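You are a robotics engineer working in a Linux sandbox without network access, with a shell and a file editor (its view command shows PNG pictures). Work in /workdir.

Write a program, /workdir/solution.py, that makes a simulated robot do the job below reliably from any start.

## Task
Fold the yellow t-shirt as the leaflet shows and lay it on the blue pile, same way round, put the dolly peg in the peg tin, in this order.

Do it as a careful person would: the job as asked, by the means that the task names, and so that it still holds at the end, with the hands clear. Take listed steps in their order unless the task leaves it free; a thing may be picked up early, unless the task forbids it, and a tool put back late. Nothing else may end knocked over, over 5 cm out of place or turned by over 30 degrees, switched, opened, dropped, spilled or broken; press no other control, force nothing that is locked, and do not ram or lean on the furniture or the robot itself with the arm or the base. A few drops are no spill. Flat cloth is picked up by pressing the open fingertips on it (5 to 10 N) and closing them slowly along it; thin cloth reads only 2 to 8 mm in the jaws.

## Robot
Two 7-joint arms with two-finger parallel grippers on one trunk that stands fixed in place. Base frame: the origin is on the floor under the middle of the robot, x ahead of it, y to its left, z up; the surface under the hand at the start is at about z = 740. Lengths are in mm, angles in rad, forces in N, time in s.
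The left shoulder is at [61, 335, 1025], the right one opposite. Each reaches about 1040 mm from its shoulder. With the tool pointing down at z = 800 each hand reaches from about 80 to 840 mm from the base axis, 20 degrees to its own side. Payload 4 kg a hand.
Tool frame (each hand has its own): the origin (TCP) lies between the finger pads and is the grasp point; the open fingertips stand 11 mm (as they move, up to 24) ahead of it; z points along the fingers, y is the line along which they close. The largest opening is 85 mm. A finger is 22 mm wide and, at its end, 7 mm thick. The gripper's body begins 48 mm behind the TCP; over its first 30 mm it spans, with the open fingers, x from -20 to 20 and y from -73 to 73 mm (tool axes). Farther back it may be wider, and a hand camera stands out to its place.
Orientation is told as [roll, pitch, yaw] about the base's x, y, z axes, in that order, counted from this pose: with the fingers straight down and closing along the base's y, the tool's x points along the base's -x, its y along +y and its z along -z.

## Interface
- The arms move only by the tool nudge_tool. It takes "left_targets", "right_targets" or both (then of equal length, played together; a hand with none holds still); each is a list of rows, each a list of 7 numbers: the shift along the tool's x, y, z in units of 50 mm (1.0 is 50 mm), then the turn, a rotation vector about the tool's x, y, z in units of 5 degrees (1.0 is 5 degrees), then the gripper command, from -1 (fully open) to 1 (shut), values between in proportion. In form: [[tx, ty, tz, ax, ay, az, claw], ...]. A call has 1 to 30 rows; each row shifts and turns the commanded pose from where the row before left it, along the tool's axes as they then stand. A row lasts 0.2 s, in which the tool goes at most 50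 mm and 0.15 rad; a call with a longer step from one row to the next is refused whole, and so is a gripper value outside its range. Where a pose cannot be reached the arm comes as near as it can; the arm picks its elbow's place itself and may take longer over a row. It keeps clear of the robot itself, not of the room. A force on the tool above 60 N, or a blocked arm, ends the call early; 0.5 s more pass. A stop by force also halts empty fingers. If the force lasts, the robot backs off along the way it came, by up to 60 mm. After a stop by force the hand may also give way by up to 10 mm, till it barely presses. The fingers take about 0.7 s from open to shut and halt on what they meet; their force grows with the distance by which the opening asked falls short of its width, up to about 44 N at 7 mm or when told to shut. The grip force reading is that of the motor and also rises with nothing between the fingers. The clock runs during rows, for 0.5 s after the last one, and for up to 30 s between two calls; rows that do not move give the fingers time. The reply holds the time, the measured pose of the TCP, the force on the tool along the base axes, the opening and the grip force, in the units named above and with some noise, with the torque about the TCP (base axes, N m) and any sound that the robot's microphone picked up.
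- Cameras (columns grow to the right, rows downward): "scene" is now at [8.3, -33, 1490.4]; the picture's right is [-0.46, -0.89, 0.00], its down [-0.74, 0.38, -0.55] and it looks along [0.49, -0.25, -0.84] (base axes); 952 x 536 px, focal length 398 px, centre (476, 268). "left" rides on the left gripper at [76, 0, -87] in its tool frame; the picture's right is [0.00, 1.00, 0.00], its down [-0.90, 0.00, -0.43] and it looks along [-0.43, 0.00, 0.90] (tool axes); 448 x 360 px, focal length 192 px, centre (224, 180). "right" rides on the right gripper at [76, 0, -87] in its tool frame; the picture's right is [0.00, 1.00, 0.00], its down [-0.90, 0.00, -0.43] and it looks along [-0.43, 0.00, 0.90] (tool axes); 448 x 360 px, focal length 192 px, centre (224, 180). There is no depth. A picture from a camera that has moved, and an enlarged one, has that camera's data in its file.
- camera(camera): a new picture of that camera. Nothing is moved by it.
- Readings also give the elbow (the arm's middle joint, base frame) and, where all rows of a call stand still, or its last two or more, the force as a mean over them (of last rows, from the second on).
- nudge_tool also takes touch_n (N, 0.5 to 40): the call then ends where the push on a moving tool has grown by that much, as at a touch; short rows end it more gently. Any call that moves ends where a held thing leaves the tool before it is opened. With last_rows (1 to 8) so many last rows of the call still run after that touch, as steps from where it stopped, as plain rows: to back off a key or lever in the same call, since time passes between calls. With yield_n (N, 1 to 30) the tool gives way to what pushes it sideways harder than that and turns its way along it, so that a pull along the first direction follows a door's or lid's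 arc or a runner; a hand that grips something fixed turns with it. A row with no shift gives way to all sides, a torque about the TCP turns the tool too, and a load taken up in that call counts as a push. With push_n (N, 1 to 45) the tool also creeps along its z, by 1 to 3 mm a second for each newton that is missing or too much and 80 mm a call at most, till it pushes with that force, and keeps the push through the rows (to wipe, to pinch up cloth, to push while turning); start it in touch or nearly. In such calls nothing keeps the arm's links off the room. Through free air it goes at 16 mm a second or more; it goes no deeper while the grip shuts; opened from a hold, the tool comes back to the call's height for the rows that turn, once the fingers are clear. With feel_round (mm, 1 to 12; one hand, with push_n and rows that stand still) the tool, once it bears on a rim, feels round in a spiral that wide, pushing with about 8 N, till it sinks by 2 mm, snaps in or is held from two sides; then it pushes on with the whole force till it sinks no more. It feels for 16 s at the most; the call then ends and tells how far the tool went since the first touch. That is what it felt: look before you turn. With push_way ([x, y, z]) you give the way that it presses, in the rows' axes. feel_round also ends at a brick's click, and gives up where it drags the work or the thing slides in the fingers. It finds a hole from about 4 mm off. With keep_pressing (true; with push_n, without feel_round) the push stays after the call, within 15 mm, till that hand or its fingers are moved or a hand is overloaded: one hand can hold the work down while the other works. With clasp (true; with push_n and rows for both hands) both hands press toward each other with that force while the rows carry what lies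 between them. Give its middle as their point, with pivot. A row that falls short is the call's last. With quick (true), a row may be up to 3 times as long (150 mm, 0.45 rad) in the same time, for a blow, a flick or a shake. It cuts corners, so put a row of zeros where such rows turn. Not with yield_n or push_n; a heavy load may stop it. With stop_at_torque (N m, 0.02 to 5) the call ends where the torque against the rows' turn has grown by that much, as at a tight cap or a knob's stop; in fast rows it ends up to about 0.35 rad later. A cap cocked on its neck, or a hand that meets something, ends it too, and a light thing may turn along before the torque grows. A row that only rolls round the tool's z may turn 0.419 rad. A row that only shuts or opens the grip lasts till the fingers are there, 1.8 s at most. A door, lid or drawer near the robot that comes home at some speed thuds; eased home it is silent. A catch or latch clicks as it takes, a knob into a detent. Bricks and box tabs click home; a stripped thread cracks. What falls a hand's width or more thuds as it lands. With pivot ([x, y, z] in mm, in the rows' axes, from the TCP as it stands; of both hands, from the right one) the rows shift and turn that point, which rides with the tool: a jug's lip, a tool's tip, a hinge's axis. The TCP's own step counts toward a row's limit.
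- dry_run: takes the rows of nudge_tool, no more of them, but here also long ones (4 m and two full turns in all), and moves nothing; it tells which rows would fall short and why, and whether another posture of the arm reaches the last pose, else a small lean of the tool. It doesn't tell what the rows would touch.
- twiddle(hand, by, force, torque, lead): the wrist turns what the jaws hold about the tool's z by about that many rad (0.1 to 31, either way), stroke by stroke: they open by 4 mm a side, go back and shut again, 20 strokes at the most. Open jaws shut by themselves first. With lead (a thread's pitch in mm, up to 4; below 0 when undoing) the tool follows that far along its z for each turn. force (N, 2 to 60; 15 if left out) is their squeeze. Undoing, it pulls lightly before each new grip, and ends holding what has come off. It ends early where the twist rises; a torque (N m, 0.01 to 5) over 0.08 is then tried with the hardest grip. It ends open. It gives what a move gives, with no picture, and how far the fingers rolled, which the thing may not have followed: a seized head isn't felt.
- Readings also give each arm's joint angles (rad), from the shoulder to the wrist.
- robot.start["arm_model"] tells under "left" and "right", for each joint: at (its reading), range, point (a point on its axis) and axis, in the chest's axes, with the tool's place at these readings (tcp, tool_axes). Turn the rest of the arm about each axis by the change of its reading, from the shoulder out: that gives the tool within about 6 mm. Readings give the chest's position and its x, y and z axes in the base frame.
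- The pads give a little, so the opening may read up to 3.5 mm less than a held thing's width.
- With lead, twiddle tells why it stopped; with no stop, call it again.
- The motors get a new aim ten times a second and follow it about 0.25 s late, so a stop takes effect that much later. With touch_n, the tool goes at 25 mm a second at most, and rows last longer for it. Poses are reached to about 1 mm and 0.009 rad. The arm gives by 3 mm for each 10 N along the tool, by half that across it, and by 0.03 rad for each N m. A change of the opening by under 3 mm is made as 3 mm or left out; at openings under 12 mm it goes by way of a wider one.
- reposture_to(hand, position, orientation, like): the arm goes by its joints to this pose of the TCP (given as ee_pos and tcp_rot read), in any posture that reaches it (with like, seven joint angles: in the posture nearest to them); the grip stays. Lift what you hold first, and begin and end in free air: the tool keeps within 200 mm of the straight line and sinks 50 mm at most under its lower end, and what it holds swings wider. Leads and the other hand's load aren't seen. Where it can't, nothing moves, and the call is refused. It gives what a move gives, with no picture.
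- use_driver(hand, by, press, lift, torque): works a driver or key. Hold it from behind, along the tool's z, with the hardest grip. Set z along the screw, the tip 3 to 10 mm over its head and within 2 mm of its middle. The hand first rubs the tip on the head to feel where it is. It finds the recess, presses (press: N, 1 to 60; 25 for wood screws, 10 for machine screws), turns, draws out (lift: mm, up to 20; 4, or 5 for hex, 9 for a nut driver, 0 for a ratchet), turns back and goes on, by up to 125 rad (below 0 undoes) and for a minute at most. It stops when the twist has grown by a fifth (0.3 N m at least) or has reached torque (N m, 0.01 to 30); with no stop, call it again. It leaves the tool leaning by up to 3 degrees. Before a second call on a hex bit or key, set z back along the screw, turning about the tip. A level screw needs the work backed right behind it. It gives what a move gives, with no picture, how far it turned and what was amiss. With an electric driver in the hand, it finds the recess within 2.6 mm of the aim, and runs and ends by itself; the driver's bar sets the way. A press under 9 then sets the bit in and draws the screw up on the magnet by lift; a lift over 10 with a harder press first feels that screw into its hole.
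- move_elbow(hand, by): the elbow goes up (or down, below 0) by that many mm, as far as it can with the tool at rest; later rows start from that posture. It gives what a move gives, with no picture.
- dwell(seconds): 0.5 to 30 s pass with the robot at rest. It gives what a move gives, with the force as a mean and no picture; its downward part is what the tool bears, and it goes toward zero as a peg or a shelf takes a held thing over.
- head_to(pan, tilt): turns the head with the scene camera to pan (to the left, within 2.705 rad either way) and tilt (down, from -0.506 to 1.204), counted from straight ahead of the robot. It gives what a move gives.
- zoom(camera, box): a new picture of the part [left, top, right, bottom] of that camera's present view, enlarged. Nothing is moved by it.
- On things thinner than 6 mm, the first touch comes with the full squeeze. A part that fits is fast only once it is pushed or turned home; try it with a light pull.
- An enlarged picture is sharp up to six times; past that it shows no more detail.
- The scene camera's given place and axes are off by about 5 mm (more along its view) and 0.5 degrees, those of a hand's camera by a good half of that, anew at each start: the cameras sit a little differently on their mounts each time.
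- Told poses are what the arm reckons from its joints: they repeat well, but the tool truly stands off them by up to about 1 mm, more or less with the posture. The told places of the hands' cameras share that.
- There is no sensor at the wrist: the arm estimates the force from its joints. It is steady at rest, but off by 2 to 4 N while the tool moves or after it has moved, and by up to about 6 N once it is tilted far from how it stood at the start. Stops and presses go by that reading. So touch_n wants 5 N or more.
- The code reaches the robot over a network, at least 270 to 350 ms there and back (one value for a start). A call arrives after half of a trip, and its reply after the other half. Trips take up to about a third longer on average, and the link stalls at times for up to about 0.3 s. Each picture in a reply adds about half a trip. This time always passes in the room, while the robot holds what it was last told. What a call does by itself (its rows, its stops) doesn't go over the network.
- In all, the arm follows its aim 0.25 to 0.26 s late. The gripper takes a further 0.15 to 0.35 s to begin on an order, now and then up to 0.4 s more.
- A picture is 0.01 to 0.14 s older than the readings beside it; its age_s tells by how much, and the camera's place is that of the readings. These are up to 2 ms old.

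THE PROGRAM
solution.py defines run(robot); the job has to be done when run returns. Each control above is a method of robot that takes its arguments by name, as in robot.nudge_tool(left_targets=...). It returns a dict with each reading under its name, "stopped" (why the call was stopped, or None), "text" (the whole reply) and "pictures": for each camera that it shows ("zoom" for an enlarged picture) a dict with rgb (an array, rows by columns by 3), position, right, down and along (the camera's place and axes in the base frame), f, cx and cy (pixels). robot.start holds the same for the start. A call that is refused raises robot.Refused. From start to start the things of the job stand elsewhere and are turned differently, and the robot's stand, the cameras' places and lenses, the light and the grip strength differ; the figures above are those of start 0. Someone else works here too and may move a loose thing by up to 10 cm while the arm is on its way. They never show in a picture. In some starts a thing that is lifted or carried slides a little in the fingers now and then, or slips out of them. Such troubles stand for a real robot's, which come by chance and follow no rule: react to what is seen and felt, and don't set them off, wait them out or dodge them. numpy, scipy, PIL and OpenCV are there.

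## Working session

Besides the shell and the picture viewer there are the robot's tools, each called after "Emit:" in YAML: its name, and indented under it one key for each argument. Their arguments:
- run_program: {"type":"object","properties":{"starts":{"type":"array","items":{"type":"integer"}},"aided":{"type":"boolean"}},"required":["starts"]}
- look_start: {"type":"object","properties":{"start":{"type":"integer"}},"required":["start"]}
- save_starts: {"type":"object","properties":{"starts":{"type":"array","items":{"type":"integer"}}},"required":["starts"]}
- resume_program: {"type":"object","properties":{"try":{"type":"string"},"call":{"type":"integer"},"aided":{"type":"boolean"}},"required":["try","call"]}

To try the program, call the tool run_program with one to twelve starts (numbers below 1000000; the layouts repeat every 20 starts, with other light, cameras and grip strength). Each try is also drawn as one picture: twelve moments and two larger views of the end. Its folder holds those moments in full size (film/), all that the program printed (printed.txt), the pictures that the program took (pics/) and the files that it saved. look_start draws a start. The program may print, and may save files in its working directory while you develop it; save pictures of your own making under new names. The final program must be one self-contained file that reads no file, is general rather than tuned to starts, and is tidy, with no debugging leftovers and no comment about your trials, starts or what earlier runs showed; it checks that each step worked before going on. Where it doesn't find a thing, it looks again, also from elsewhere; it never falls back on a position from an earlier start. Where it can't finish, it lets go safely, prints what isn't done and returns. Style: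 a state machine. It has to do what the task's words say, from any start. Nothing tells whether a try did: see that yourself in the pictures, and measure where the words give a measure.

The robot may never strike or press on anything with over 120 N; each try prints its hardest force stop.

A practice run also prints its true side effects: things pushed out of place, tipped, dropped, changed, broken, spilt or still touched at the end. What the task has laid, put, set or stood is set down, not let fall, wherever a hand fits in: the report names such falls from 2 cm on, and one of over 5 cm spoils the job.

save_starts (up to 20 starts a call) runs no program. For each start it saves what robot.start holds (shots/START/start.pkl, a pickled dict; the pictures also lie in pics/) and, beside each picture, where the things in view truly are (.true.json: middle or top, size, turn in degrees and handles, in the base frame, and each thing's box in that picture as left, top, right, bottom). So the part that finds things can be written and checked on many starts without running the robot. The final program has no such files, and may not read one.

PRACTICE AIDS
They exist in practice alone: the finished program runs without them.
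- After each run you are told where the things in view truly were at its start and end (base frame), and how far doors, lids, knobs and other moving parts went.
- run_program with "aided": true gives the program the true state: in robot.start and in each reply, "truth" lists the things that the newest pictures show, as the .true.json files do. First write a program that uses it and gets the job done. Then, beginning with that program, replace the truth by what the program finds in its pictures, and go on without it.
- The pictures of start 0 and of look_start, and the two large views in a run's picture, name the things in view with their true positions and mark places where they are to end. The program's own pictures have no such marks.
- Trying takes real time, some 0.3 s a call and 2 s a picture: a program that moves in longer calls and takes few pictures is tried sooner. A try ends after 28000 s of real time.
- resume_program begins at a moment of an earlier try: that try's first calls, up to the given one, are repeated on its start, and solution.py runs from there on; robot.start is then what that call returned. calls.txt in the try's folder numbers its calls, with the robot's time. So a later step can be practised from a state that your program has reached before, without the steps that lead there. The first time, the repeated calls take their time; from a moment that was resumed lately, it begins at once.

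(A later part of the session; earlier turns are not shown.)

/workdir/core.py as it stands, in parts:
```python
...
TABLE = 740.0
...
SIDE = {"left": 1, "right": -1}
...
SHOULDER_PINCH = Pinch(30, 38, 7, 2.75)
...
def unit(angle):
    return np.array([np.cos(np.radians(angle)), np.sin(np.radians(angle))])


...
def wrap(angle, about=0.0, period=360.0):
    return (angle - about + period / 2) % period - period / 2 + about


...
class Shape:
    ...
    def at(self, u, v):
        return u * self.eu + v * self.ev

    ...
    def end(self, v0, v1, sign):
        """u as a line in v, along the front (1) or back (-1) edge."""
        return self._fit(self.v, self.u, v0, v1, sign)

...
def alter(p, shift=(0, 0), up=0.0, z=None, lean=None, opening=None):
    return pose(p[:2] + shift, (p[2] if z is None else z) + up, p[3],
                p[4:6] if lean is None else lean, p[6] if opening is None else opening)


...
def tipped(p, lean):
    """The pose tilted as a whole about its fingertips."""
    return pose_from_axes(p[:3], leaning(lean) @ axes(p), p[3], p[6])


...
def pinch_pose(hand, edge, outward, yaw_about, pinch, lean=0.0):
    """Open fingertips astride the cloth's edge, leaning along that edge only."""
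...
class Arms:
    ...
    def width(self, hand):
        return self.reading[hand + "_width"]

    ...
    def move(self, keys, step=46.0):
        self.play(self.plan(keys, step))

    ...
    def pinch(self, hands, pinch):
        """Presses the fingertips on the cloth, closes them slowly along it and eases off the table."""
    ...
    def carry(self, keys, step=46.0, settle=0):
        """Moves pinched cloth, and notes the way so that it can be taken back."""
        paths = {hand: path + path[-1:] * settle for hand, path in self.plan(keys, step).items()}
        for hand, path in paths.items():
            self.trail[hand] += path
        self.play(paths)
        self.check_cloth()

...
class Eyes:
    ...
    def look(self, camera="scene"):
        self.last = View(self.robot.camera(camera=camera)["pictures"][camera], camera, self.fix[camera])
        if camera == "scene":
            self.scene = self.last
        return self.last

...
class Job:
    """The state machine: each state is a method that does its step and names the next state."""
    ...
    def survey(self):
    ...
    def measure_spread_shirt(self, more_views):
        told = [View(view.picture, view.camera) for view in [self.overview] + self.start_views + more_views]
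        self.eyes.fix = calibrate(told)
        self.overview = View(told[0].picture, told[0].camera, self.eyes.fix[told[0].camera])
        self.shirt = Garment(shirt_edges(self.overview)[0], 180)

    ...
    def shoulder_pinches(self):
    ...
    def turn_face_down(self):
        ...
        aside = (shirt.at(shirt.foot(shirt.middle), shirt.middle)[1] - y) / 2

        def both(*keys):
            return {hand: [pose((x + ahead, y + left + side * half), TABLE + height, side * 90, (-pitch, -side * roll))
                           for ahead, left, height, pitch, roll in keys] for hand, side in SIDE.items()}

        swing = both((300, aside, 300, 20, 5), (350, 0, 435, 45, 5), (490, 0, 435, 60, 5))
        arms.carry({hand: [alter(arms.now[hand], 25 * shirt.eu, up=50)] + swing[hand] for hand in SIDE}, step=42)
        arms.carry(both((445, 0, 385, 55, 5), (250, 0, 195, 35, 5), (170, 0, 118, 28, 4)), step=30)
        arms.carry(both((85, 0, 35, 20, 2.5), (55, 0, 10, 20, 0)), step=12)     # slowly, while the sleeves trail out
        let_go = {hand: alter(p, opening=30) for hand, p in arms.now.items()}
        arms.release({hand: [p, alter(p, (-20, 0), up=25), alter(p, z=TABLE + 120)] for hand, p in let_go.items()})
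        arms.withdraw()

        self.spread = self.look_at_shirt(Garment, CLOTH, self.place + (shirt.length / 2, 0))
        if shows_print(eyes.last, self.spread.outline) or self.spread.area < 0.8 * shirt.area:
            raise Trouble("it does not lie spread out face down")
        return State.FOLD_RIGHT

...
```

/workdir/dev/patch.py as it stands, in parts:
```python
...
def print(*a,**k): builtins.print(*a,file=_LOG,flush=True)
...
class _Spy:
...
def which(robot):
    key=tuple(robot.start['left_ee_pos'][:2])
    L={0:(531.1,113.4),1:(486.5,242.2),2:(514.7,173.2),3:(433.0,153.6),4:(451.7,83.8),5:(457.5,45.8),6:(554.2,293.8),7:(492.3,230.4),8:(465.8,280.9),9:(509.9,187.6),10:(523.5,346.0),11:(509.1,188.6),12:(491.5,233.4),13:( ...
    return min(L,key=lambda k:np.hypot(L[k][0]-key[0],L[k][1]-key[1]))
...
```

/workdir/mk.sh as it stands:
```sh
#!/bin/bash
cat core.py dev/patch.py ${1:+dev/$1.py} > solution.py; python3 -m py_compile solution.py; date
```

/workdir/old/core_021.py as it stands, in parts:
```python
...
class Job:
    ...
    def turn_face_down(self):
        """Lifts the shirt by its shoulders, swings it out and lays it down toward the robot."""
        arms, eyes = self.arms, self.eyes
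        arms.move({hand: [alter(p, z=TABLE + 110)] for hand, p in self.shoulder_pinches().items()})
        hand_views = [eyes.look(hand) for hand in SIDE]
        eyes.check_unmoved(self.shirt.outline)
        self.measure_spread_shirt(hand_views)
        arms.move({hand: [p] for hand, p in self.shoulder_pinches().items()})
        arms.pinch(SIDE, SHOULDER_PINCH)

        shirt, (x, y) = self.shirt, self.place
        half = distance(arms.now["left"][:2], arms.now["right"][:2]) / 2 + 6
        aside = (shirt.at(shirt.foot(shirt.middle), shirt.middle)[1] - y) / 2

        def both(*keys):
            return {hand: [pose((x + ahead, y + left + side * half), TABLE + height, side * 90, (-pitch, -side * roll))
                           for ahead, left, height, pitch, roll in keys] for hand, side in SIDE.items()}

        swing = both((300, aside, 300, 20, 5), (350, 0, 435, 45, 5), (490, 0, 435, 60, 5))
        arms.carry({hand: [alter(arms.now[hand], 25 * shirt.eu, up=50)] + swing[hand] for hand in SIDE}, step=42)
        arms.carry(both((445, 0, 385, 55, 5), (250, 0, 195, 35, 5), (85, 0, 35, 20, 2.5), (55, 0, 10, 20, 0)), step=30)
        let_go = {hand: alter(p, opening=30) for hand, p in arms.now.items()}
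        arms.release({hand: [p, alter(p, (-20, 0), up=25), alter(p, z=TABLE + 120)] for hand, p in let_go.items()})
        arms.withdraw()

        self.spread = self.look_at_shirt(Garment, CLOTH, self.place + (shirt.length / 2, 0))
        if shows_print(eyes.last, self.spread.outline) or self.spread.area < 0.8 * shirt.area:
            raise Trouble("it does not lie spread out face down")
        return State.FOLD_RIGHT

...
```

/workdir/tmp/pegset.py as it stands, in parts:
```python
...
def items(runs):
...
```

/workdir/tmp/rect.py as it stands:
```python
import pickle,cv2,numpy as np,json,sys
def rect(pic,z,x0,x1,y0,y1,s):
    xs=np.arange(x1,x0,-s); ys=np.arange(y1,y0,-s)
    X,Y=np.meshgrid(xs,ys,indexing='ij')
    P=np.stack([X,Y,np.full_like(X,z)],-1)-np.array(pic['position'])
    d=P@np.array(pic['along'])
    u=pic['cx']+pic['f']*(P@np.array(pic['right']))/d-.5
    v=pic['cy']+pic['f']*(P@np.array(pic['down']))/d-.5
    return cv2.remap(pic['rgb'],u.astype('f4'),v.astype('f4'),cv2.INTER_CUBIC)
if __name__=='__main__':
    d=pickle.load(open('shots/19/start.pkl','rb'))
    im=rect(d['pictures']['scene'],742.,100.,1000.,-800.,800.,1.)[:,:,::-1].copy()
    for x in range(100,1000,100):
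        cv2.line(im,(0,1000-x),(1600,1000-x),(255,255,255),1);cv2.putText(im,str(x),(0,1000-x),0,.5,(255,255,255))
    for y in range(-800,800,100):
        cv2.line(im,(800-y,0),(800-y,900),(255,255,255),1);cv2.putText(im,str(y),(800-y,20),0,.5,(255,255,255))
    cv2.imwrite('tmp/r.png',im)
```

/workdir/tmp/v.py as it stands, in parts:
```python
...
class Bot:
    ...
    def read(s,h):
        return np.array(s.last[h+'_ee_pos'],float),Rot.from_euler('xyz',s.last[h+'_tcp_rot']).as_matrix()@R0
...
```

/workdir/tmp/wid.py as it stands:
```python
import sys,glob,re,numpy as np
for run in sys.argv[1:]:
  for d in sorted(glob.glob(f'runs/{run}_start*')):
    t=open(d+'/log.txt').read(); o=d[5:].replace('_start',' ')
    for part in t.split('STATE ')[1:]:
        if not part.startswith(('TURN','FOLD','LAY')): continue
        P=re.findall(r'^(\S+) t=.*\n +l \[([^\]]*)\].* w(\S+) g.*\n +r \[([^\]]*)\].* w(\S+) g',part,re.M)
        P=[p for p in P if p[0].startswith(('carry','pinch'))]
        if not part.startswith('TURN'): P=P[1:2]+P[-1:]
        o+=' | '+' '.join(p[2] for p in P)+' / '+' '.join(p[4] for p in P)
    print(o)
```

Emit:
run_program:
  starts: [104,116,119,111,113,112,121,123,125,128,129,135]
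  aided: true

```text
start 104: the program ran to its end; ended at 350 s after 143 calls; force stops 0; side effects: none; picture: runs/023_start104/film.png
truly, at the start (base frame, mm): yellow t-shirt middle [452.0, -47.0, 742.0], its own corners (two of the hem, then the upper outer ends) [[222.0, 121.0, 742.0], [219.0, -212.0, 742.0], [564.0, -301.0, 743.0], [569.0, 204.0, 743.0]], the middle of its top edge [655.0, -49.0, 742.0], 100% lying open; dolly peg middle [300.0, 178.0, 748.0], turned -107.0 degrees; peg tin top [565.0, -450.0, 744.0], turned -90.0 degrees; peg tin middle [565.0, -450.0, 757.0], turned -90.0 degrees; folded blue t-shirt middle [360.0, -410.0, 771.0], turned -103.0 degrees; folded blue t-shirt middle [359.0, -408.0, 750.0], turned -106.0 degrees; leaflet middle [809.0, -106.0, 873.0], turned -96.0 degrees; bar of soap middle [840.0, -600.0, 755.0], turned -96.0 degrees
truly, at the end (base frame, mm): yellow t-shirt middle [342.0, -401.0, 795.0], its own corners (two of the hem, then the upper outer ends) [[440.0, -358.0, 788.0], [393.0, -459.0, 799.0], [382.0, -372.0, 801.0], [369.0, -442.0, 796.0]], the middle of its top edge [449.0, -424.0, 783.0], 27% lying open; dolly peg middle [563.0, -450.0, 752.0], turned -90.0 degrees; peg tin top [565.0, -450.0, 744.0], turned -90.0 degrees; folded blue t-shirt middle [360.0, -410.0, 771.0], turned -103.0 degrees; folded blue t-shirt middle [359.0, -408.0, 750.0], turned -106.0 degrees; peg tin middle [565.0, -450.0, 757.0], turned -90.0 degrees

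start 116: the program ran to its end; ended at 334 s after 140 calls; force stops 0; side effects: none; picture: runs/023_start116/film.png
truly, at the start (base frame, mm): yellow t-shirt middle [458.0, -29.0, 742.0], its own corners (two of the hem, then the upper outer ends) [[220.0, 128.0, 742.0], [234.0, -205.0, 742.0], [583.0, -276.0, 743.0], [562.0, 228.0, 743.0]], the middle of its top edge [661.0, -21.0, 742.0], 100% lying open; dolly peg middle [391.0, 320.0, 748.0], turned 38.0 degrees; peg tin top [565.0, -450.0, 744.0], turned -90.0 degrees; peg tin middle [565.0, -450.0, 757.0], turned -90.0 degrees; folded blue t-shirt middle [366.0, -467.0, 771.0], turned -101.0 degrees; leaflet middle [802.0, -50.0, 873.0], turned -89.0 degrees; folded blue t-shirt middle [365.0, -467.0, 750.0], turned -104.0 degrees
truly, at the end (base frame, mm): yellow t-shirt middle [351.0, -466.0, 795.0], its own corners (two of the hem, then the upper outer ends) [[448.0, -447.0, 786.0], [415.0, -517.0, 795.0], [414.0, -429.0, 798.0], [370.0, -520.0, 795.0]], the middle of its top edge [458.0, -493.0, 783.0], 26% lying open; dolly peg middle [565.0, -450.0, 752.0], turned 90.0 degrees; peg tin top [565.0, -450.0, 744.0], turned -90.0 degrees; folded blue t-shirt middle [366.0, -467.0, 771.0], turned -101.0 degrees; folded blue t-shirt middle [365.0, -467.0, 750.0], turned -104.0 degrees; peg tin middle [565.0, -450.0, 757.0], turned -90.0 degrees

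start 119: the program ran to its end; ended at 317 s after 124 calls; force stops 0; side effects: none; picture: runs/023_start119/film.png
truly, at the start (base frame, mm): yellow t-shirt middle [483.0, 37.0, 742.0], its own corners (two of the hem, then the upper outer ends) [[252.0, 203.0, 742.0], [252.0, -130.0, 742.0], [598.0, -216.0, 743.0], [598.0, 289.0, 743.0]], the middle of its top edge [686.0, 37.0, 742.0], 100% lying open; dolly peg middle [495.0, 409.0, 748.0], turned 167.0 degrees; peg tin top [615.0, -400.0, 744.0], turned -90.0 degrees; folded blue t-shirt middle [388.0, -406.0, 771.0], turned -88.0 degrees; peg tin middle [615.0, -400.0, 757.0], turned -90.0 degrees; folded blue t-shirt middle [386.0, -402.0, 750.0], turned -91.0 degrees; leaflet middle [862.0, 52.0, 873.0], turned -90.0 degrees
truly, at the end (base frame, mm): yellow t-shirt middle [366.0, -407.0, 798.0], its own corners (two of the hem, then the upper outer ends) [[431.0, -351.0, 788.0], [447.0, -441.0, 789.0], [374.0, -394.0, 808.0], [388.0, -435.0, 798.0]], the middle of its top edge [475.0, -403.0, 783.0], 26% lying open; dolly peg middle [616.0, -402.0, 752.0], turned 90.0 degrees; peg tin top [616.0, -400.0, 744.0], turned -90.0 degrees; folded blue t-shirt middle [387.0, -406.0, 771.0], turned -88.0 degrees; folded blue t-shirt middle [386.0, -402.0, 750.0], turned -91.0 degrees; peg tin middle [616.0, -400.0, 757.0], turned -90.0 degrees

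start 111: the program ran to its end; ended at 332 s after 147 calls; force stops 0; side effects: none; picture: runs/023_start111/film.png
truly, at the start (base frame, mm): yellow t-shirt middle [555.0, -24.0, 742.0], its own corners (two of the hem, then the upper outer ends) [[299.0, 102.0, 742.0], [354.0, -226.0, 742.0], [709.0, -254.0, 743.0], [627.0, 244.0, 743.0]], the middle of its top edge [755.0, 9.0, 742.0], 100% lying open; dolly peg middle [468.0, 287.0, 748.0], turned -115.0 degrees; peg tin top [665.0, -450.0, 744.0], turned -90.0 degrees; folded blue t-shirt middle [473.0, -412.0, 771.0], turned -78.0 degrees; folded blue t-shirt middle [472.0, -403.0, 750.0], turned -81.0 degrees; peg tin middle [665.0, -450.0, 757.0], turned -90.0 degrees
truly, at the end (base frame, mm): yellow t-shirt middle [460.0, -414.0, 795.0], its own corners (two of the hem, then the upper outer ends) [[537.0, -352.0, 788.0], [551.0, -428.0, 787.0], [484.0, -363.0, 799.0], [481.0, -439.0, 790.0]], the middle of its top edge [566.0, -396.0, 783.0], 27% lying open; dolly peg middle [665.0, -448.0, 752.0], turned -90.0 degrees; peg tin top [666.0, -450.0, 744.0], turned -90.0 degrees; folded blue t-shirt middle [473.0, -412.0, 771.0], turned -78.0 degrees; folded blue t-shirt middle [472.0, -403.0, 750.0], turned -81.0 degrees; peg tin middle [666.0, -450.0, 757.0], turned -90.0 degrees

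start 113: the program ran to its end; ended at 327 s after 140 calls; force stops 0; side effects: none; picture: runs/023_start113/film.png
truly, at the start (base frame, mm): yellow t-shirt middle [440.0, 63.0, 742.0], its own corners (two of the hem, then the upper outer ends) [[195.0, 209.0, 742.0], [224.0, -123.0, 742.0], [576.0, -178.0, 743.0], [532.0, 325.0, 743.0]], the middle of its top edge [642.0, 81.0, 742.0], 100% lying open; dolly peg middle [304.0, 363.0, 748.0], turned 109.0 degrees; peg tin top [565.0, -350.0, 744.0], turned -90.0 degrees; folded blue t-shirt middle [366.0, -313.0, 771.0], turned -75.0 degrees; peg tin middle [565.0, -350.0, 757.0], turned -90.0 degrees; folded blue t-shirt middle [364.0, -305.0, 750.0], turned -77.0 degrees
truly, at the end (base frame, mm): yellow t-shirt middle [346.0, -322.0, 795.0], its own corners (two of the hem, then the upper outer ends) [[426.0, -261.0, 786.0], [418.0, -343.0, 795.0], [387.0, -275.0, 795.0], [369.0, -365.0, 797.0]], the middle of its top edge [457.0, -286.0, 783.0], 28% lying open; dolly peg middle [564.0, -350.0, 752.0], turned 90.0 degrees; peg tin top [565.0, -350.0, 744.0], turned -90.0 degrees; folded blue t-shirt middle [365.0, -313.0, 771.0], turned -75.0 degrees; folded blue t-shirt middle [364.0, -305.0, 750.0], turned -77.0 degrees; peg tin middle [565.0, -350.0, 757.0], turned -90.0 degrees

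start 112: the program ran to its end; ended at 292 s after 121 calls; force stops 0; side effects: none; picture: runs/023_start112/film.png
truly, at the start (base frame, mm): yellow t-shirt middle [436.0, -6.0, 742.0], its own corners (two of the hem, then the upper outer ends) [[206.0, 163.0, 742.0], [203.0, -170.0, 742.0], [548.0, -260.0, 743.0], [554.0, 245.0, 743.0]], the middle of its top edge [639.0, -8.0, 742.0], 100% lying open; dolly peg middle [317.0, 403.0, 748.0], turned 119.0 degrees; peg tin top [565.0, -400.0, 744.0], turned -90.0 degrees; folded blue t-shirt middle [334.0, -346.0, 771.0], turned -88.0 degrees; peg tin middle [565.0, -400.0, 757.0], turned -90.0 degrees; folded blue t-shirt middle [333.0, -342.0, 750.0], turned -90.0 degrees; leaflet middle [808.0, -13.0, 873.0], turned -89.0 degrees
truly, at the end (base frame, mm): yellow t-shirt middle [321.0, -348.0, 796.0], its own corners (two of the hem, then the upper outer ends) [[396.0, -314.0, 787.0], [389.0, -388.0, 794.0], [360.0, -298.0, 805.0], [348.0, -386.0, 797.0]], the middle of its top edge [438.0, -359.0, 783.0], 28% lying open; dolly peg middle [563.0, -398.0, 752.0], turned 90.0 degrees; peg tin top [565.0, -400.0, 744.0], turned -90.0 degrees; folded blue t-shirt middle [334.0, -346.0, 771.0], turned -88.0 degrees; folded blue t-shirt middle [333.0, -342.0, 750.0], turned -90.0 degrees; peg tin middle [565.0, -400.0, 757.0], turned -90.0 degrees

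start 121: the program ran to its end; ended at 300 s after 121 calls; force stops 0; side effects: none; picture: runs/023_start121/film.png
truly, at the start (base frame, mm): yellow t-shirt middle [472.0, 58.0, 742.0], its own corners (two of the hem, then the upper outer ends) [[228.0, 205.0, 742.0], [255.0, -127.0, 742.0], [607.0, -184.0, 743.0], [565.0, 319.0, 743.0]], the middle of its top edge [674.0, 75.0, 742.0], 100% lying open; dolly peg middle [427.0, 313.0, 748.0], turned -19.0 degrees; peg tin top [565.0, -400.0, 744.0], turned -90.0 degrees; peg tin middle [565.0, -400.0, 757.0], turned -90.0 degrees; folded blue t-shirt middle [383.0, -426.0, 771.0], turned -89.0 degrees; folded blue t-shirt middle [382.0, -423.0, 750.0], turned -92.0 degrees; leaflet middle [805.0, -50.0, 873.0], turned -93.0 degrees
truly, at the end (base frame, mm): yellow t-shirt middle [363.0, -425.0, 795.0], its own corners (two of the hem, then the upper outer ends) [[455.0, -386.0, 790.0], [438.0, -449.0, 794.0], [363.0, -384.0, 799.0], [395.0, -459.0, 790.0]], the middle of its top edge [474.0, -433.0, 783.0], 27% lying open; dolly peg middle [563.0, -400.0, 752.0], turned -90.0 degrees; peg tin top [565.0, -400.0, 744.0], turned -90.0 degrees; folded blue t-shirt middle [383.0, -426.0, 771.0], turned -89.0 degrees; folded blue t-shirt middle [382.0, -423.0, 750.0], turned -92.0 degrees; peg tin middle [565.0, -400.0, 757.0], turned -90.0 degrees

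start 123: the program ran to its end; ended at 304 s after 121 calls; force stops 0; side effects: none; picture: runs/023_start123/film.png
truly, at the start (base frame, mm): yellow t-shirt middle [578.0, -29.0, 742.0], its own corners (two of the hem, then the upper outer ends) [[349.0, 140.0, 742.0], [345.0, -193.0, 742.0], [690.0, -283.0, 743.0], [696.0, 222.0, 743.0]], the middle of its top edge [781.0, -32.0, 742.0], 100% lying open; dolly peg middle [383.0, 363.0, 748.0], turned -163.0 degrees; peg tin top [665.0, -500.0, 744.0], turned -90.0 degrees; folded blue t-shirt middle [459.0, -515.0, 771.0], turned -86.0 degrees; folded blue t-shirt middle [460.0, -509.0, 750.0], turned -88.0 degrees; peg tin middle [665.0, -500.0, 757.0], turned -90.0 degrees
truly, at the end (base frame, mm): yellow t-shirt middle [442.0, -517.0, 796.0], its own corners (two of the hem, then the upper outer ends) [[534.0, -456.0, 786.0], [530.0, -554.0, 787.0], [485.0, -492.0, 801.0], [466.0, -551.0, 802.0]], the middle of its top edge [551.0, -518.0, 783.0], 28% lying open; dolly peg middle [664.0, -499.0, 752.0], turned 90.0 degrees; peg tin top [665.0, -500.0, 744.0], turned -90.0 degrees; folded blue t-shirt middle [459.0, -515.0, 771.0], turned -86.0 degrees; folded blue t-shirt middle [460.0, -509.0, 750.0], turned -88.0 degrees; peg tin middle [665.0, -500.0, 757.0], turned -90.0 degrees

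start 125: the program ran to its end; ended at 339 s after 140 calls; force stops 0; side effects: none; picture: runs/023_start125/film.png
truly, at the start (base frame, mm): yellow t-shirt middle [533.0, -109.0, 742.0], its own corners (two of the hem, then the upper outer ends) [[300.0, 55.0, 742.0], [303.0, -278.0, 742.0], [650.0, -360.0, 743.0], [645.0, 144.0, 743.0]], the middle of its top edge [736.0, -107.0, 742.0], 100% lying open; dolly peg middle [392.0, 236.0, 748.0], turned -58.0 degrees; peg tin top [615.0, -500.0, 744.0], turned -90.0 degrees; folded blue t-shirt middle [406.0, -457.0, 771.0], turned -104.0 degrees; folded blue t-shirt middle [404.0, -455.0, 750.0], turned -107.0 degrees; peg tin middle [615.0, -500.0, 757.0], turned -90.0 degrees
truly, at the end (base frame, mm): yellow t-shirt middle [398.0, -452.0, 796.0], its own corners (two of the hem, then the upper outer ends) [[500.0, -436.0, 786.0], [464.0, -487.0, 790.0], [456.0, -423.0, 802.0], [426.0, -492.0, 800.0]], the middle of its top edge [505.0, -484.0, 783.0], 27% lying open; dolly peg middle [615.0, -497.0, 752.0], turned -91.0 degrees; peg tin top [615.0, -500.0, 744.0], turned -90.0 degrees; folded blue t-shirt middle [406.0, -457.0, 771.0], turned -104.0 degrees; folded blue t-shirt middle [404.0, -455.0, 750.0], turned -107.0 degrees; peg tin middle [615.0, -500.0, 757.0], turned -90.0 degrees

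start 128: the program ran to its end; ended at 298 s after 121 calls; force stops 0; side effects: none; picture: runs/023_start128/film.png
truly, at the start (base frame, mm): yellow t-shirt middle [439.0, 69.0, 742.0], its own corners (two of the hem, then the upper outer ends) [[212.0, 242.0, 742.0], [203.0, -91.0, 742.0], [547.0, -187.0, 743.0], [561.0, 318.0, 743.0]], the middle of its top edge [642.0, 63.0, 742.0], 100% lying open; dolly peg middle [435.0, 383.0, 748.0], turned -42.0 degrees; peg tin top [565.0, -350.0, 744.0], turned -90.0 degrees; peg tin middle [565.0, -350.0, 757.0], turned -90.0 degrees; folded blue t-shirt middle [379.0, -364.0, 771.0], turned -91.0 degrees; folded blue t-shirt middle [377.0, -363.0, 750.0], turned -94.0 degrees; leaflet middle [811.0, 17.0, 873.0], turned -89.0 degrees
truly, at the end (base frame, mm): yellow t-shirt middle [361.0, -363.0, 796.0], its own corners (two of the hem, then the upper outer ends) [[460.0, -316.0, 790.0], [446.0, -393.0, 789.0], [387.0, -337.0, 795.0], [401.0, -406.0, 792.0]], the middle of its top edge [466.0, -370.0, 783.0], 26% lying open; dolly peg middle [568.0, -351.0, 752.0], turned -90.0 degrees; peg tin top [565.0, -350.0, 744.0], turned -90.0 degrees; folded blue t-shirt middle [379.0, -364.0, 771.0], turned -91.0 degrees; folded blue t-shirt middle [377.0, -363.0, 750.0], turned -94.0 degrees; peg tin middle [565.0, -350.0, 757.0], turned -90.0 degrees

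start 129: the program ran to its end; ended at 343 s after 147 calls; force stops 0; side effects: none; picture: runs/023_start129/film.png
truly, at the start (base frame, mm): yellow t-shirt middle [483.0, 53.0, 742.0], its own corners (two of the hem, then the upper outer ends) [[255.0, 224.0, 742.0], [248.0, -109.0, 742.0], [592.0, -202.0, 743.0], [603.0, 302.0, 743.0]], the middle of its top edge [686.0, 48.0, 742.0], 100% lying open; dolly peg middle [285.0, 287.0, 748.0], turned -123.0 degrees; peg tin top [615.0, -400.0, 744.0], turned -90.0 degrees; peg tin middle [615.0, -400.0, 757.0], turned -90.0 degrees; folded blue t-shirt middle [402.0, -415.0, 771.0], turned -100.0 degrees; folded blue t-shirt middle [401.0, -417.0, 750.0], turned -102.0 degrees; leaflet middle [869.0, -146.0, 873.0], turned -86.0 degrees
truly, at the end (base frame, mm): yellow t-shirt middle [395.0, -413.0, 795.0], its own corners (two of the hem, then the upper outer ends) [[496.0, -392.0, 787.0], [476.0, -456.0, 791.0], [466.0, -386.0, 799.0], [411.0, -461.0, 792.0]], the middle of its top edge [497.0, -441.0, 783.0], 26% lying open; dolly peg middle [615.0, -401.0, 752.0], turned -89.0 degrees; peg tin top [615.0, -400.0, 744.0], turned -90.0 degrees; folded blue t-shirt middle [402.0, -415.0, 771.0], turned -100.0 degrees; folded blue t-shirt middle [401.0, -417.0, 750.0], turned -102.0 degrees; peg tin middle [615.0, -400.0, 757.0], turned -90.0 degrees

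start 135: the program ran to its end; ended at 338 s after 142 calls; force stops 0; side effects: none; picture: runs/023_start135/film.png
truly, at the start (base frame, mm): yellow t-shirt middle [466.0, 60.0, 742.0], its own corners (two of the hem, then the upper outer ends) [[235.0, 226.0, 742.0], [235.0, -107.0, 742.0], [581.0, -193.0, 743.0], [581.0, 312.0, 743.0]], the middle of its top edge [669.0, 60.0, 742.0], 100% lying open; dolly peg middle [367.0, 401.0, 748.0], turned -172.0 degrees; peg tin top [565.0, -350.0, 744.0], turned -90.0 degrees; peg tin middle [565.0, -350.0, 757.0], turned -90.0 degrees; folded blue t-shirt middle [367.0, -334.0, 771.0], turned -69.0 degrees; folded blue t-shirt middle [365.0, -330.0, 750.0], turned -72.0 degrees; leaflet middle [816.0, -55.0, 873.0], turned -91.0 degrees
truly, at the end (base frame, mm): yellow t-shirt middle [353.0, -336.0, 797.0], its own corners (two of the hem, then the upper outer ends) [[409.0, -280.0, 792.0], [454.0, -334.0, 786.0], [380.0, -285.0, 814.0], [381.0, -332.0, 786.0]], the middle of its top edge [457.0, -314.0, 783.0], 26% lying open; dolly peg middle [562.0, -344.0, 752.0], turned 90.0 degrees; peg tin top [565.0, -350.0, 744.0], turned -90.0 degrees; folded blue t-shirt middle [367.0, -334.0, 771.0], turned -69.0 degrees; folded blue t-shirt middle [365.0, -330.0, 750.0], turned -72.0 degrees; peg tin middle [565.0, -350.0, 757.0], turned -90.0 degrees
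```

```bash
cd /workdir && python3 tmp/ev.py 023; python3 tmp/wid.py 023; python3 tmp/top.py 023 1900 1.8 i=1; cp tmp/a.png tmp/m0.png; python3 tmp/hm.py 023
```

```text
104 flat 319,437 strip L92,94 R92,95 bun 187x227 | -112,-84 82,-87 78,96 -114,86 neck 89,6 top 816
111 flat 327,434 strip L86,88 R90,88 bun 176x227 | -105,-84 90,-88 97,84 -109,83 neck 94,-3 top 816
       1 x SEARCH with_hands_raised
       1 x SEARCH with_head_turned
112 flat 326,433 strip L95,84 R86,91 bun 179x230 | -109,-79 93,-103 98,82 -106,85 neck 103,-16 top 820
113 flat 320,434 strip L80,94 R99,95 bun 186x223 | -116,-86 76,-102 95,81 -107,96 neck 94,2 top 816
116 flat 326,437 strip L78,90 R98,93 bun 180x228 | -111,-72 95,-95 88,81 -103,84 neck 95,-7 top 818
119 flat 322,441 strip L90,85 R87,83 bun 177x230 | -118,-80 91,-86 75,89 -117,82 neck 87,0 top 822
121 flat 326,434 strip L88,88 R87,88 bun 176x224 | -112,-83 88,-86 86,86 -113,80 neck 90,-8 top 816
123 flat 326,432 strip L98,90 R83,91 bun 181x226 | -106,-87 90,-89 88,88 -114,81 neck 91,-9 top 823
125 flat 323,435 strip L100,81 R82,81 bun 174x227 | -101,-76 95,-91 98,95 -104,82 neck 102,-2 top 817
128 flat 328,439 strip L92,90 R88,88 bun 179x223 | -109,-79 88,-90 82,95 -111,82 neck 88,-1 top 819
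129 flat 328,436 strip L96,78 R78,79 bun 170x223 | -107,-71 89,-100 95,91 -107,81 neck 97,-9 top 816
       1 x SEARCH with_hands_raised
       1 x SEARCH with_head_turned
135 flat 324,433 strip L125,82 R62,80 bun 174x222 | -114,-71 87,-92 93,86 -103,78 neck 91,-13 top 824
       3 x SEARCH with_hands_raised
       3 x SEARCH with_head_turned
023 104 | 2.0 2.0 43.6 3.3 3.3 3.3 3.3 3.3 / 3.5 3.3 3.3 3.3 3.3 3.3 3.3 2.9 | 2.4 2.4 / 2.9 2.9 | 2.4 2.4 / 2.9 2.9 | 3.3 3.3 / 4.4 4.0 | 7.3 6.8 / 6.8 6.8
023 111 | 3.7 3.7 3.7 3.2 3.2 / 3.7 3.7 3.2 2.8 2.8 | 2.8 2.3 / 3.2 2.8 | 3.2 3.2 / 2.8 2.8 | 3.2 3.2 / 2.3 2.3 | 7.6 7.6 / 7.1 6.9
023 112 | 3.6 3.2 3.2 3.2 2.8 / 3.6 3.6 3.2 3.2 2.8 | 2.8 2.8 / 2.4 2.4 | 3.2 2.8 / 2.8 2.8 | 3.2 3.2 / 2.8 2.8 | 6.8 6.8 / 6.8 6.8
023 113 | 3.2 2.8 2.3 2.3 2.3 / 3.7 3.7 3.2 3.2 2.8 | 2.8 2.8 / 3.2 3.2 | 2.8 2.8 / 2.8 2.8 | 3.2 3.2 / 3.2 3.2 | 6.9 6.9 / 7.6 7.6
023 116 | 3.3 3.3 3.3 3.3 2.6 / 3.3 3.3 3.3 3.3 3.3 | 2.3 2.3 / 2.3 2.3 | 3.3 3.3 / 2.3 2.3 | 3.3 3.3 / 2.6 2.6 | 7.6 7.3 / 5.3 5.0
023 119 | 2.5 2.5 44.0 5.9 3.1 3.1 2.8 2.8 / 2.5 2.5 44.3 2.8 2.8 2.5 2.5 2.5 | 2.5 2.5 / 2.8 2.5 | 2.8 2.8 / 2.5 2.5 | 3.1 3.1 / 3.1 3.1 | 7.1 7.1 / 6.8 6.8
023 121 | 6.0 3.6 3.1 3.1 3.1 / 4.0 4.0 3.6 3.1 3.1 | 2.9 2.9 / 2.4 2.4 | 3.1 3.1 / 2.9 2.9 | 4.8 4.3 / 3.1 3.1 | 7.9 7.9 / 7.2 6.8
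023 123 | 5.6 3.6 3.2 3.2 3.2 / 4.0 3.6 3.2 3.2 3.2 | 3.2 2.8 / 4.8 3.2 | 3.6 3.6 / 3.2 3.2 | 3.2 3.2 / 2.0 2.0 | 7.6 7.2 / 7.6 7.2
023 125 | 3.3 3.3 3.3 3.3 2.9 / 3.3 3.3 3.3 3.3 2.9 | 2.9 2.9 / 2.4 2.4 | 2.4 2.4 / 2.9 2.9 | 2.9 2.9 / 3.5 3.3 | 6.4 6.4 / 6.4 6.4
023 128 | 3.5 3.5 3.2 3.2 2.8 / 4.0 4.0 3.5 3.2 3.2 | 2.8 2.8 / 2.5 2.5 | 2.5 2.5 / 2.8 2.8 | 3.2 3.2 / 4.5 4.5 | 7.2 7.2 / 7.2 7.2
023 129 | 3.7 3.7 3.3 3.3 3.0 / 3.7 3.7 3.3 3.3 3.3 | 3.0 3.0 / 3.0 2.2 | 3.3 3.3 / 3.0 3.0 | 3.7 3.7 / 4.1 4.1 | 7.8 7.0 / 7.0 6.7
023 135 | 3.7 3.7 3.7 3.1 3.1 / 3.7 3.7 3.1 3.1 3.1 | 2.7 3.1 / 3.1 2.7 | 3.7 3.7 / 3.1 3.1 | 4.8 4.8 / 6.1 6.1 | 7.1 7.1 / 7.1 7.1
023_start104/scan0.pkl pct [ 8. 22. 26. 30. 33. 37.] up 11 q 0.54
023_start111/scan0.pkl pct [11. 22. 25. 28. 34. 54.] up 29 q 0.53
023_start112/scan0.pkl pct [10. 23. 28. 33. 38. 40.] up 12 q 0.53
023_start113/scan0.pkl pct [17. 24. 27. 30. 34. 53.] up 26 q 0.51
023_start116/scan0.pkl pct [ 6. 19. 22. 26. 30. 55.] up 33 q 0.50
023_start119/scan0.pkl pct [ 9. 21. 26. 32. 37. 39.] up 13 q 0.51
023_start121/scan0.pkl pct [-4. 19. 24. 28. 33. 55.] up 31 q 0.38
023_start123/scan0.pkl pct [ 5. 22. 28. 32. 38. 53.] up 25 q 0.49
023_start125/scan0.pkl pct [ 5. 20. 23. 27. 32. 45.] up 22 q 0.53
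023_start128/scan0.pkl pct [ 2. 16. 20. 25. 30. 55.] up 35 q 0.49
023_start129/scan0.pkl pct [21. 26. 28. 31. 37. 50.] up 22 q 0.47
023_start135/scan0.pkl pct [10. 23. 28. 34. 42. 55.] up 27 q 0.48
```

View /workdir/tmp/m0.png

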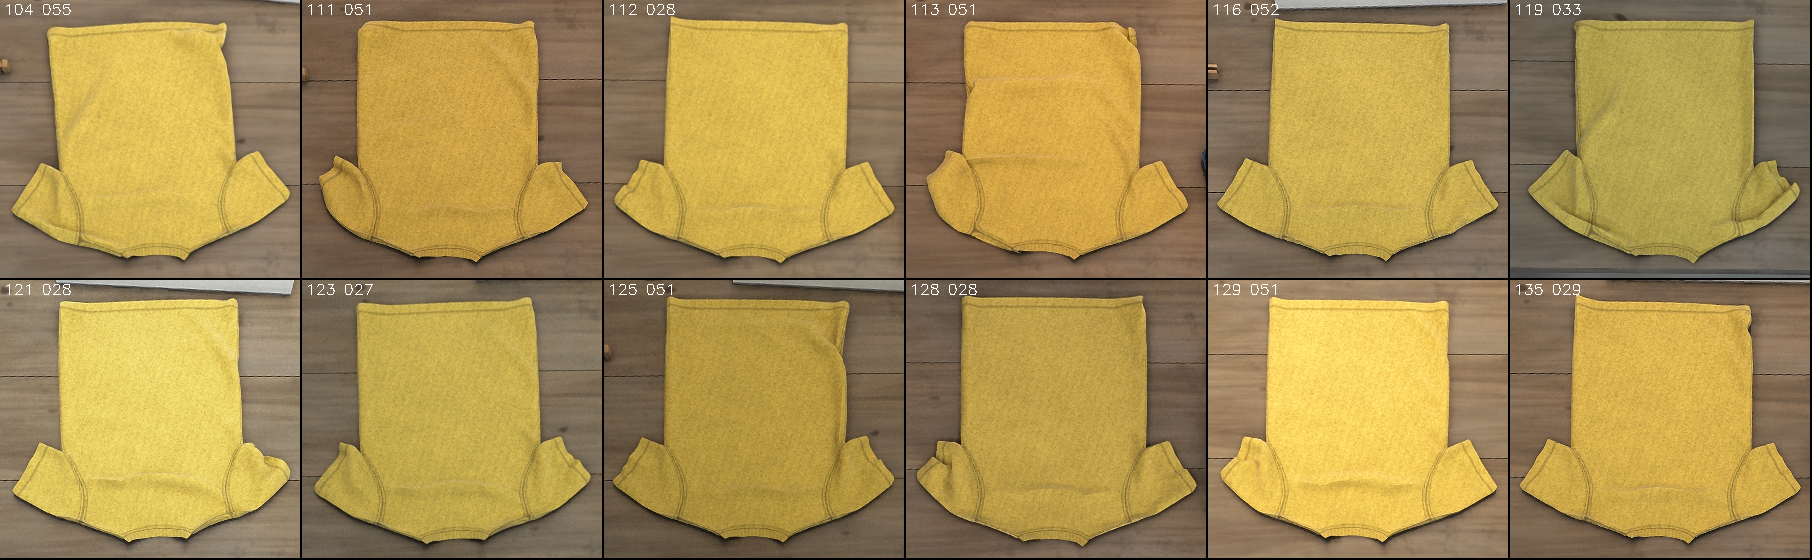

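View /workdir/tmp/a.png

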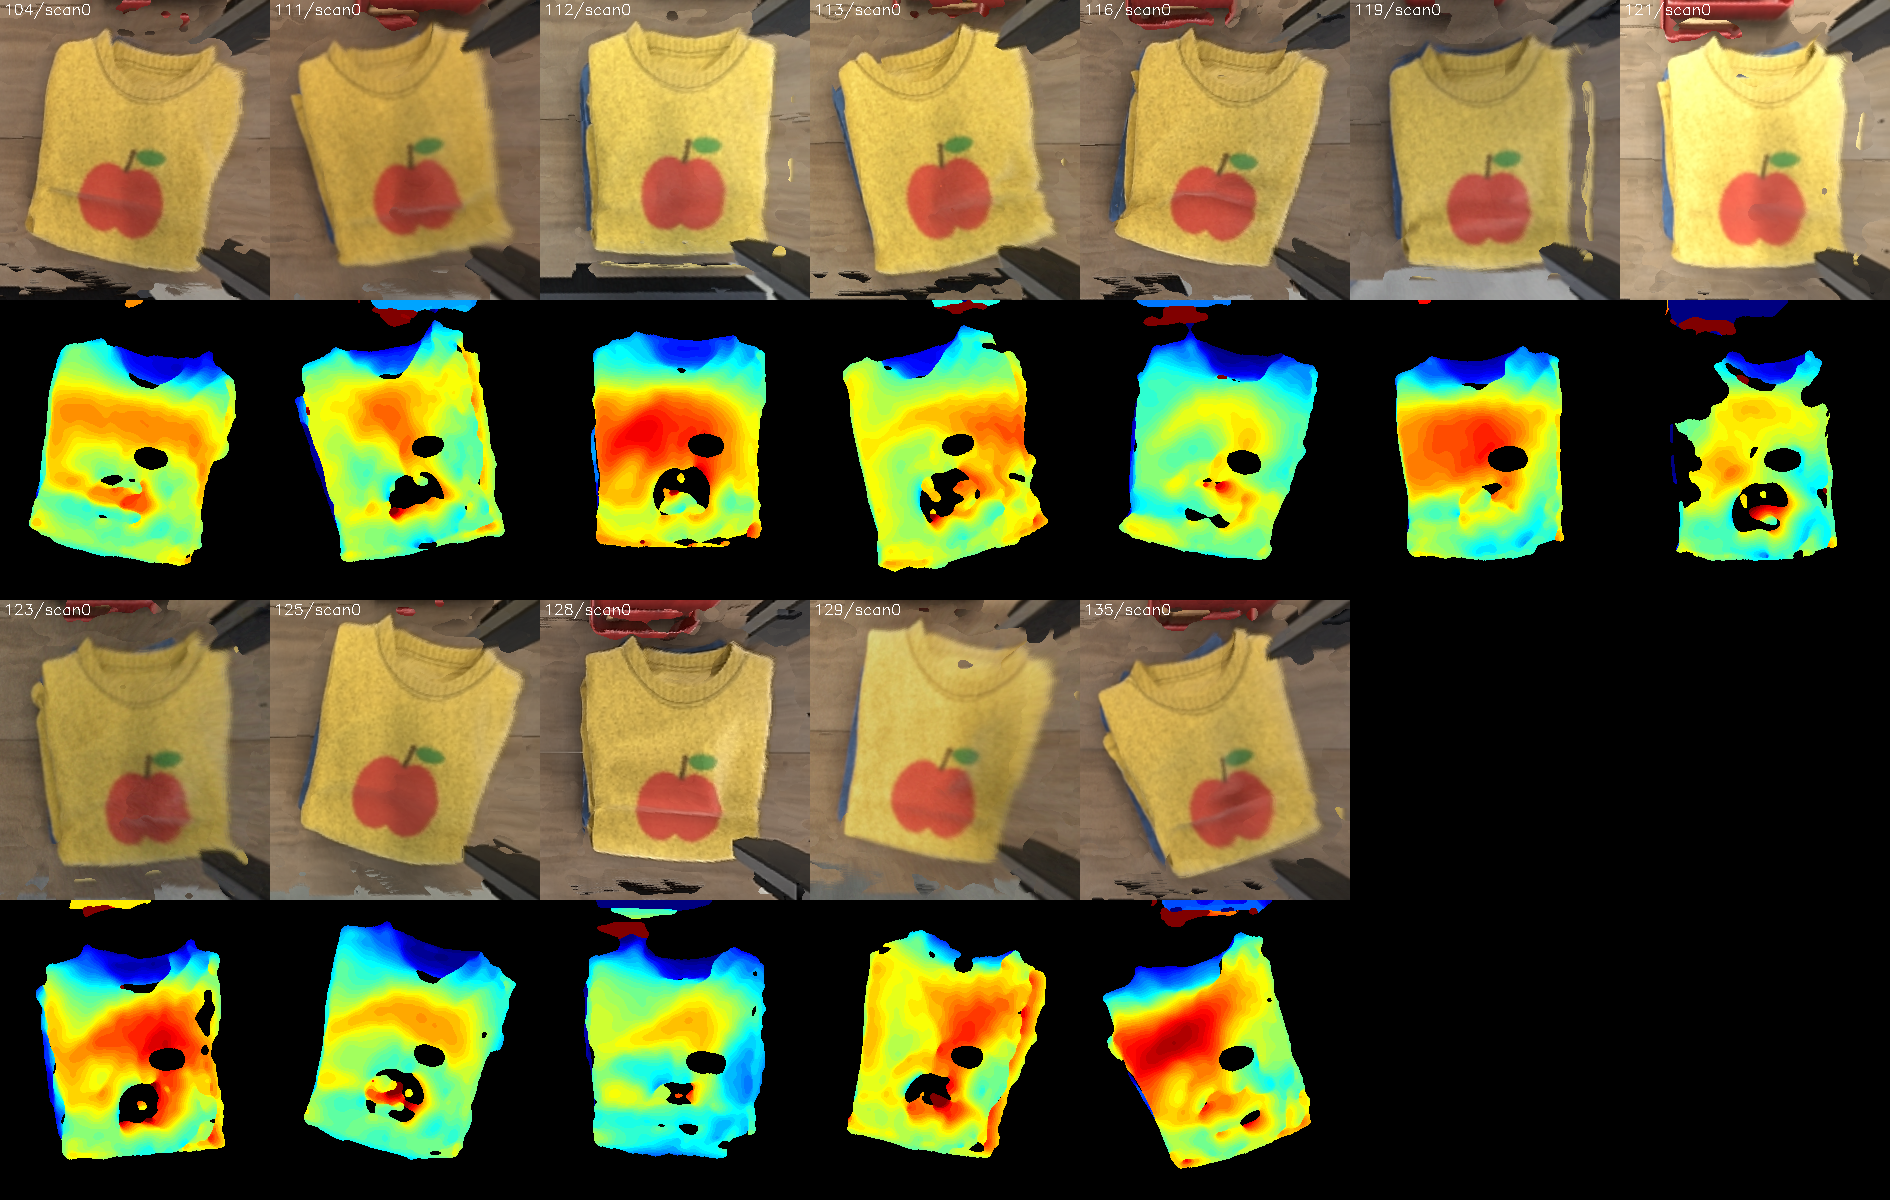

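```bash
cd /workdir && python3 tmp/top.py 023 1900 1.6 i=2,4,6 135 116 125 113 129 123; grep "SHAPE" runs/023_start135/log.txt runs/023_start125/log.txt
```

```text
runs/023_start135/log.txt:SHAPE a -0.7 mid 62 w 324 len 433 area 149 | L 227 160 R 225 159
runs/023_start135/log.txt:SHAPE a -0.6 mid 61 w 324 len 433 area 149 | L 227 160 R 225 159
runs/023_start135/log.txt:SHAPE a -3.3 mid 114 w 253 len 440 area 114 | L 218 161 R 99 90
runs/023_start135/log.txt:SHAPE a -3.3 mid 114 w 253 len 440 area 114 | L 218 161 R 99 90
runs/023_start135/log.txt:SHAPE a 6.2 mid -7 w 164 len 436 area 71 | L 125 82 R 62 81
runs/023_start135/log.txt:SHAPE a 6.2 mid -6 w 163 len 434 area 70 | L 125 82 R 62 80
runs/023_start135/log.txt:SHAPE a 1.1 mid 44 w 174 len 222 area 36 | L 90 84 R 89 84
runs/023_start135/log.txt:SHAPE a 1.2 mid 44 w 174 len 222 area 36 | L 90 84 R 89 84
runs/023_start125/log.txt:SHAPE a 0.2 mid 3 w 323 len 435 area 149 | L 222 159 R 218 163
runs/023_start125/log.txt:SHAPE a 0.2 mid 3 w 322 len 435 area 149 | L 222 159 R 217 163
runs/023_start125/log.txt:SHAPE a -3.5 mid 68 w 243 len 443 area 112 | L 218 161 R 93 79
runs/023_start125/log.txt:SHAPE a -3.5 mid 68 w 243 len 443 area 112 | L 218 161 R 93 79
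runs/023_start125/log.txt:SHAPE a 3.0 mid -24 w 166 len 443 area 73 | L 101 81 R 82 82
runs/023_start125/log.txt:SHAPE a 2.9 mid -22 w 165 len 440 area 72 | L 100 81 R 82 81
runs/023_start125/log.txt:SHAPE a 0.3 mid 1 w 174 len 228 area 37 | L 90 85 R 90 84
runs/023_start125/log.txt:SHAPE a 0.4 mid 1 w 174 len 227 area 37 | L 90 84 R 90 84
```

View /workdir/tmp/a.png

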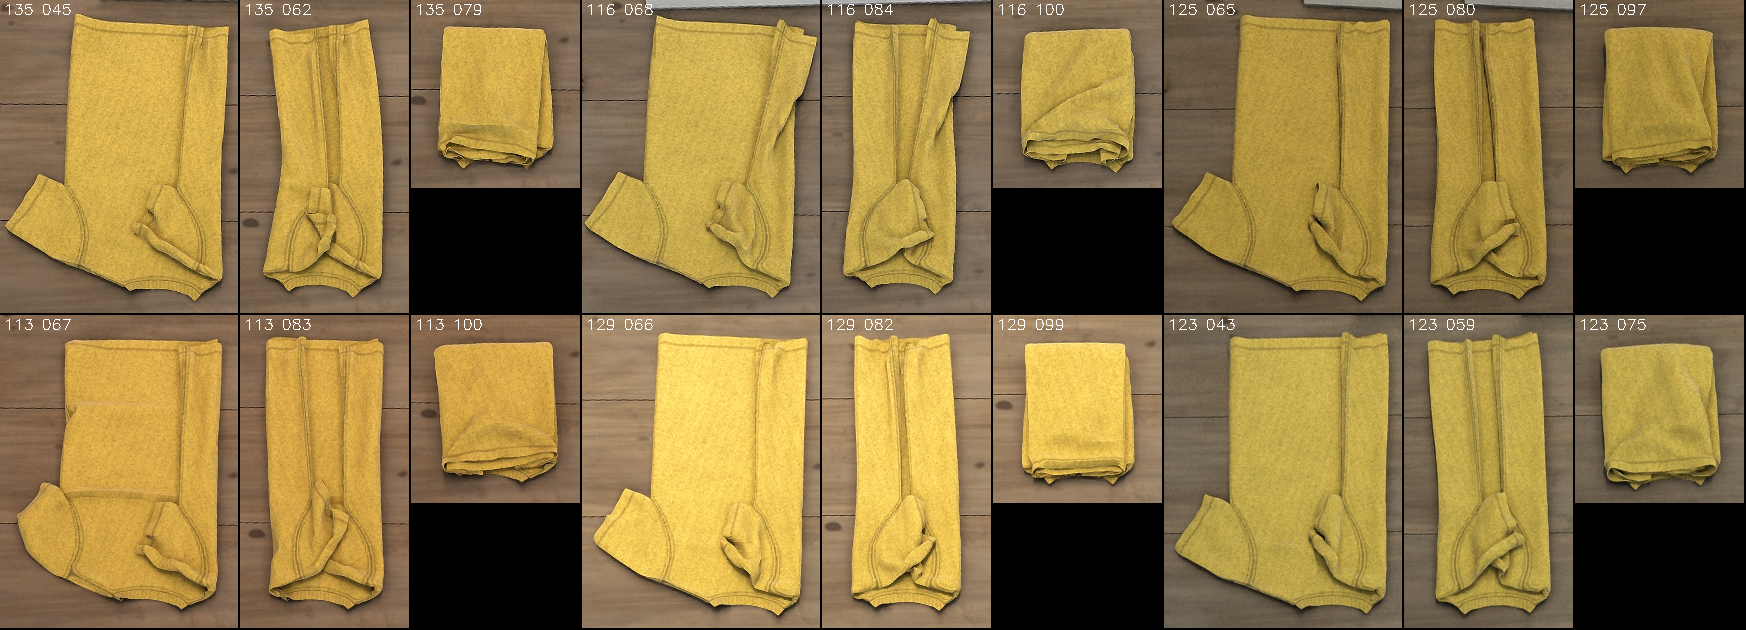

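```bash
cd /workdir && python3 - <<'EOF'
s=open('core.py').read()
a='''        arms.carry(both((445, 0, 385, 55, 5), (250, 0, 195, 35, 5), (170, 0, 118, 28, 4)), step=30)
        arms.carry(both((85, 0, 35, 20, 2.5), (55, 0, 10, 20, 0)), step=12)     # slowly, while the sleeves trail out
'''
assert a in s
s=s.replace(a,'''        arms.carry(both((445, 0, 385, 55, 5), (250, 0, 195, 35, 5), (85, 0, 35, 20, 2.5), (55, 0, 10, 20, 0)), step=30)
''')
open('core.py','w').write(s)
EOF
cat > dev/p1.py <<'EOF'
def run(robot):
    job=Job(_Spy(robot)); arms,eyes=job.arms,job.eyes; job.survey(); k=which(robot)
    arms.move({hand: [alter(p, z=TABLE + 110)] for hand, p in job.shoulder_pinches().items()})
    job.measure_spread_shirt([eyes.look(hand) for hand in SIDE]); shirt=job.shirt; P=SHOULDER_PINCH._replace(thickness=0)
    for n,(kind,a) in enumerate([('t',110),('t',165),('t',215),('s',190),('s',125),('s',60)]):
        poses={};T={}
        for j,(hand,side) in enumerate(SIDE.items()):
            if kind=='t':
                v=shirt.middle-side*a; seam=shirt.end(shirt.middle-side*145-40,shirt.middle-side*145+40,-1)
                outward=wrap(shirt.angle-180-np.degrees(np.arctan(seam[1]))); e=shirt.at(seam(v),v); yaw=side*110
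            else:
                u=shirt.foot(shirt.middle)-a; e=shirt.at(u,shirt.edge[-side](u)); outward=shirt.angle-side*90; yaw=side*180
            T[hand]=(-2,0,2,4,6)[(n*2+j+k)%5]
            poses[hand]=tipped(pinch_pose(hand,e,outward,yaw,P),T[hand]*unit(outward))
        arms.move({h:[alter(arms.now[h],z=TABLE+45),alter(p,z=TABLE+45),p] for h,p in poses.items()})
        try: arms.pinch(SIDE,P)
        except Trouble: pass
        for h in SIDE: print('PINCH',kind,a,h,T[h],arms.width(h),round(np.linalg.norm(poses[h][4:6])))
        arms.move({h:[alter(p,up=6)]*6 for h,p in poses.items()})
    arms.move({h:[alter(p,up=100)] for h,p in poses.items()})
EOF
./mk.sh p1
```

```text
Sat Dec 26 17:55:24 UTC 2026
```

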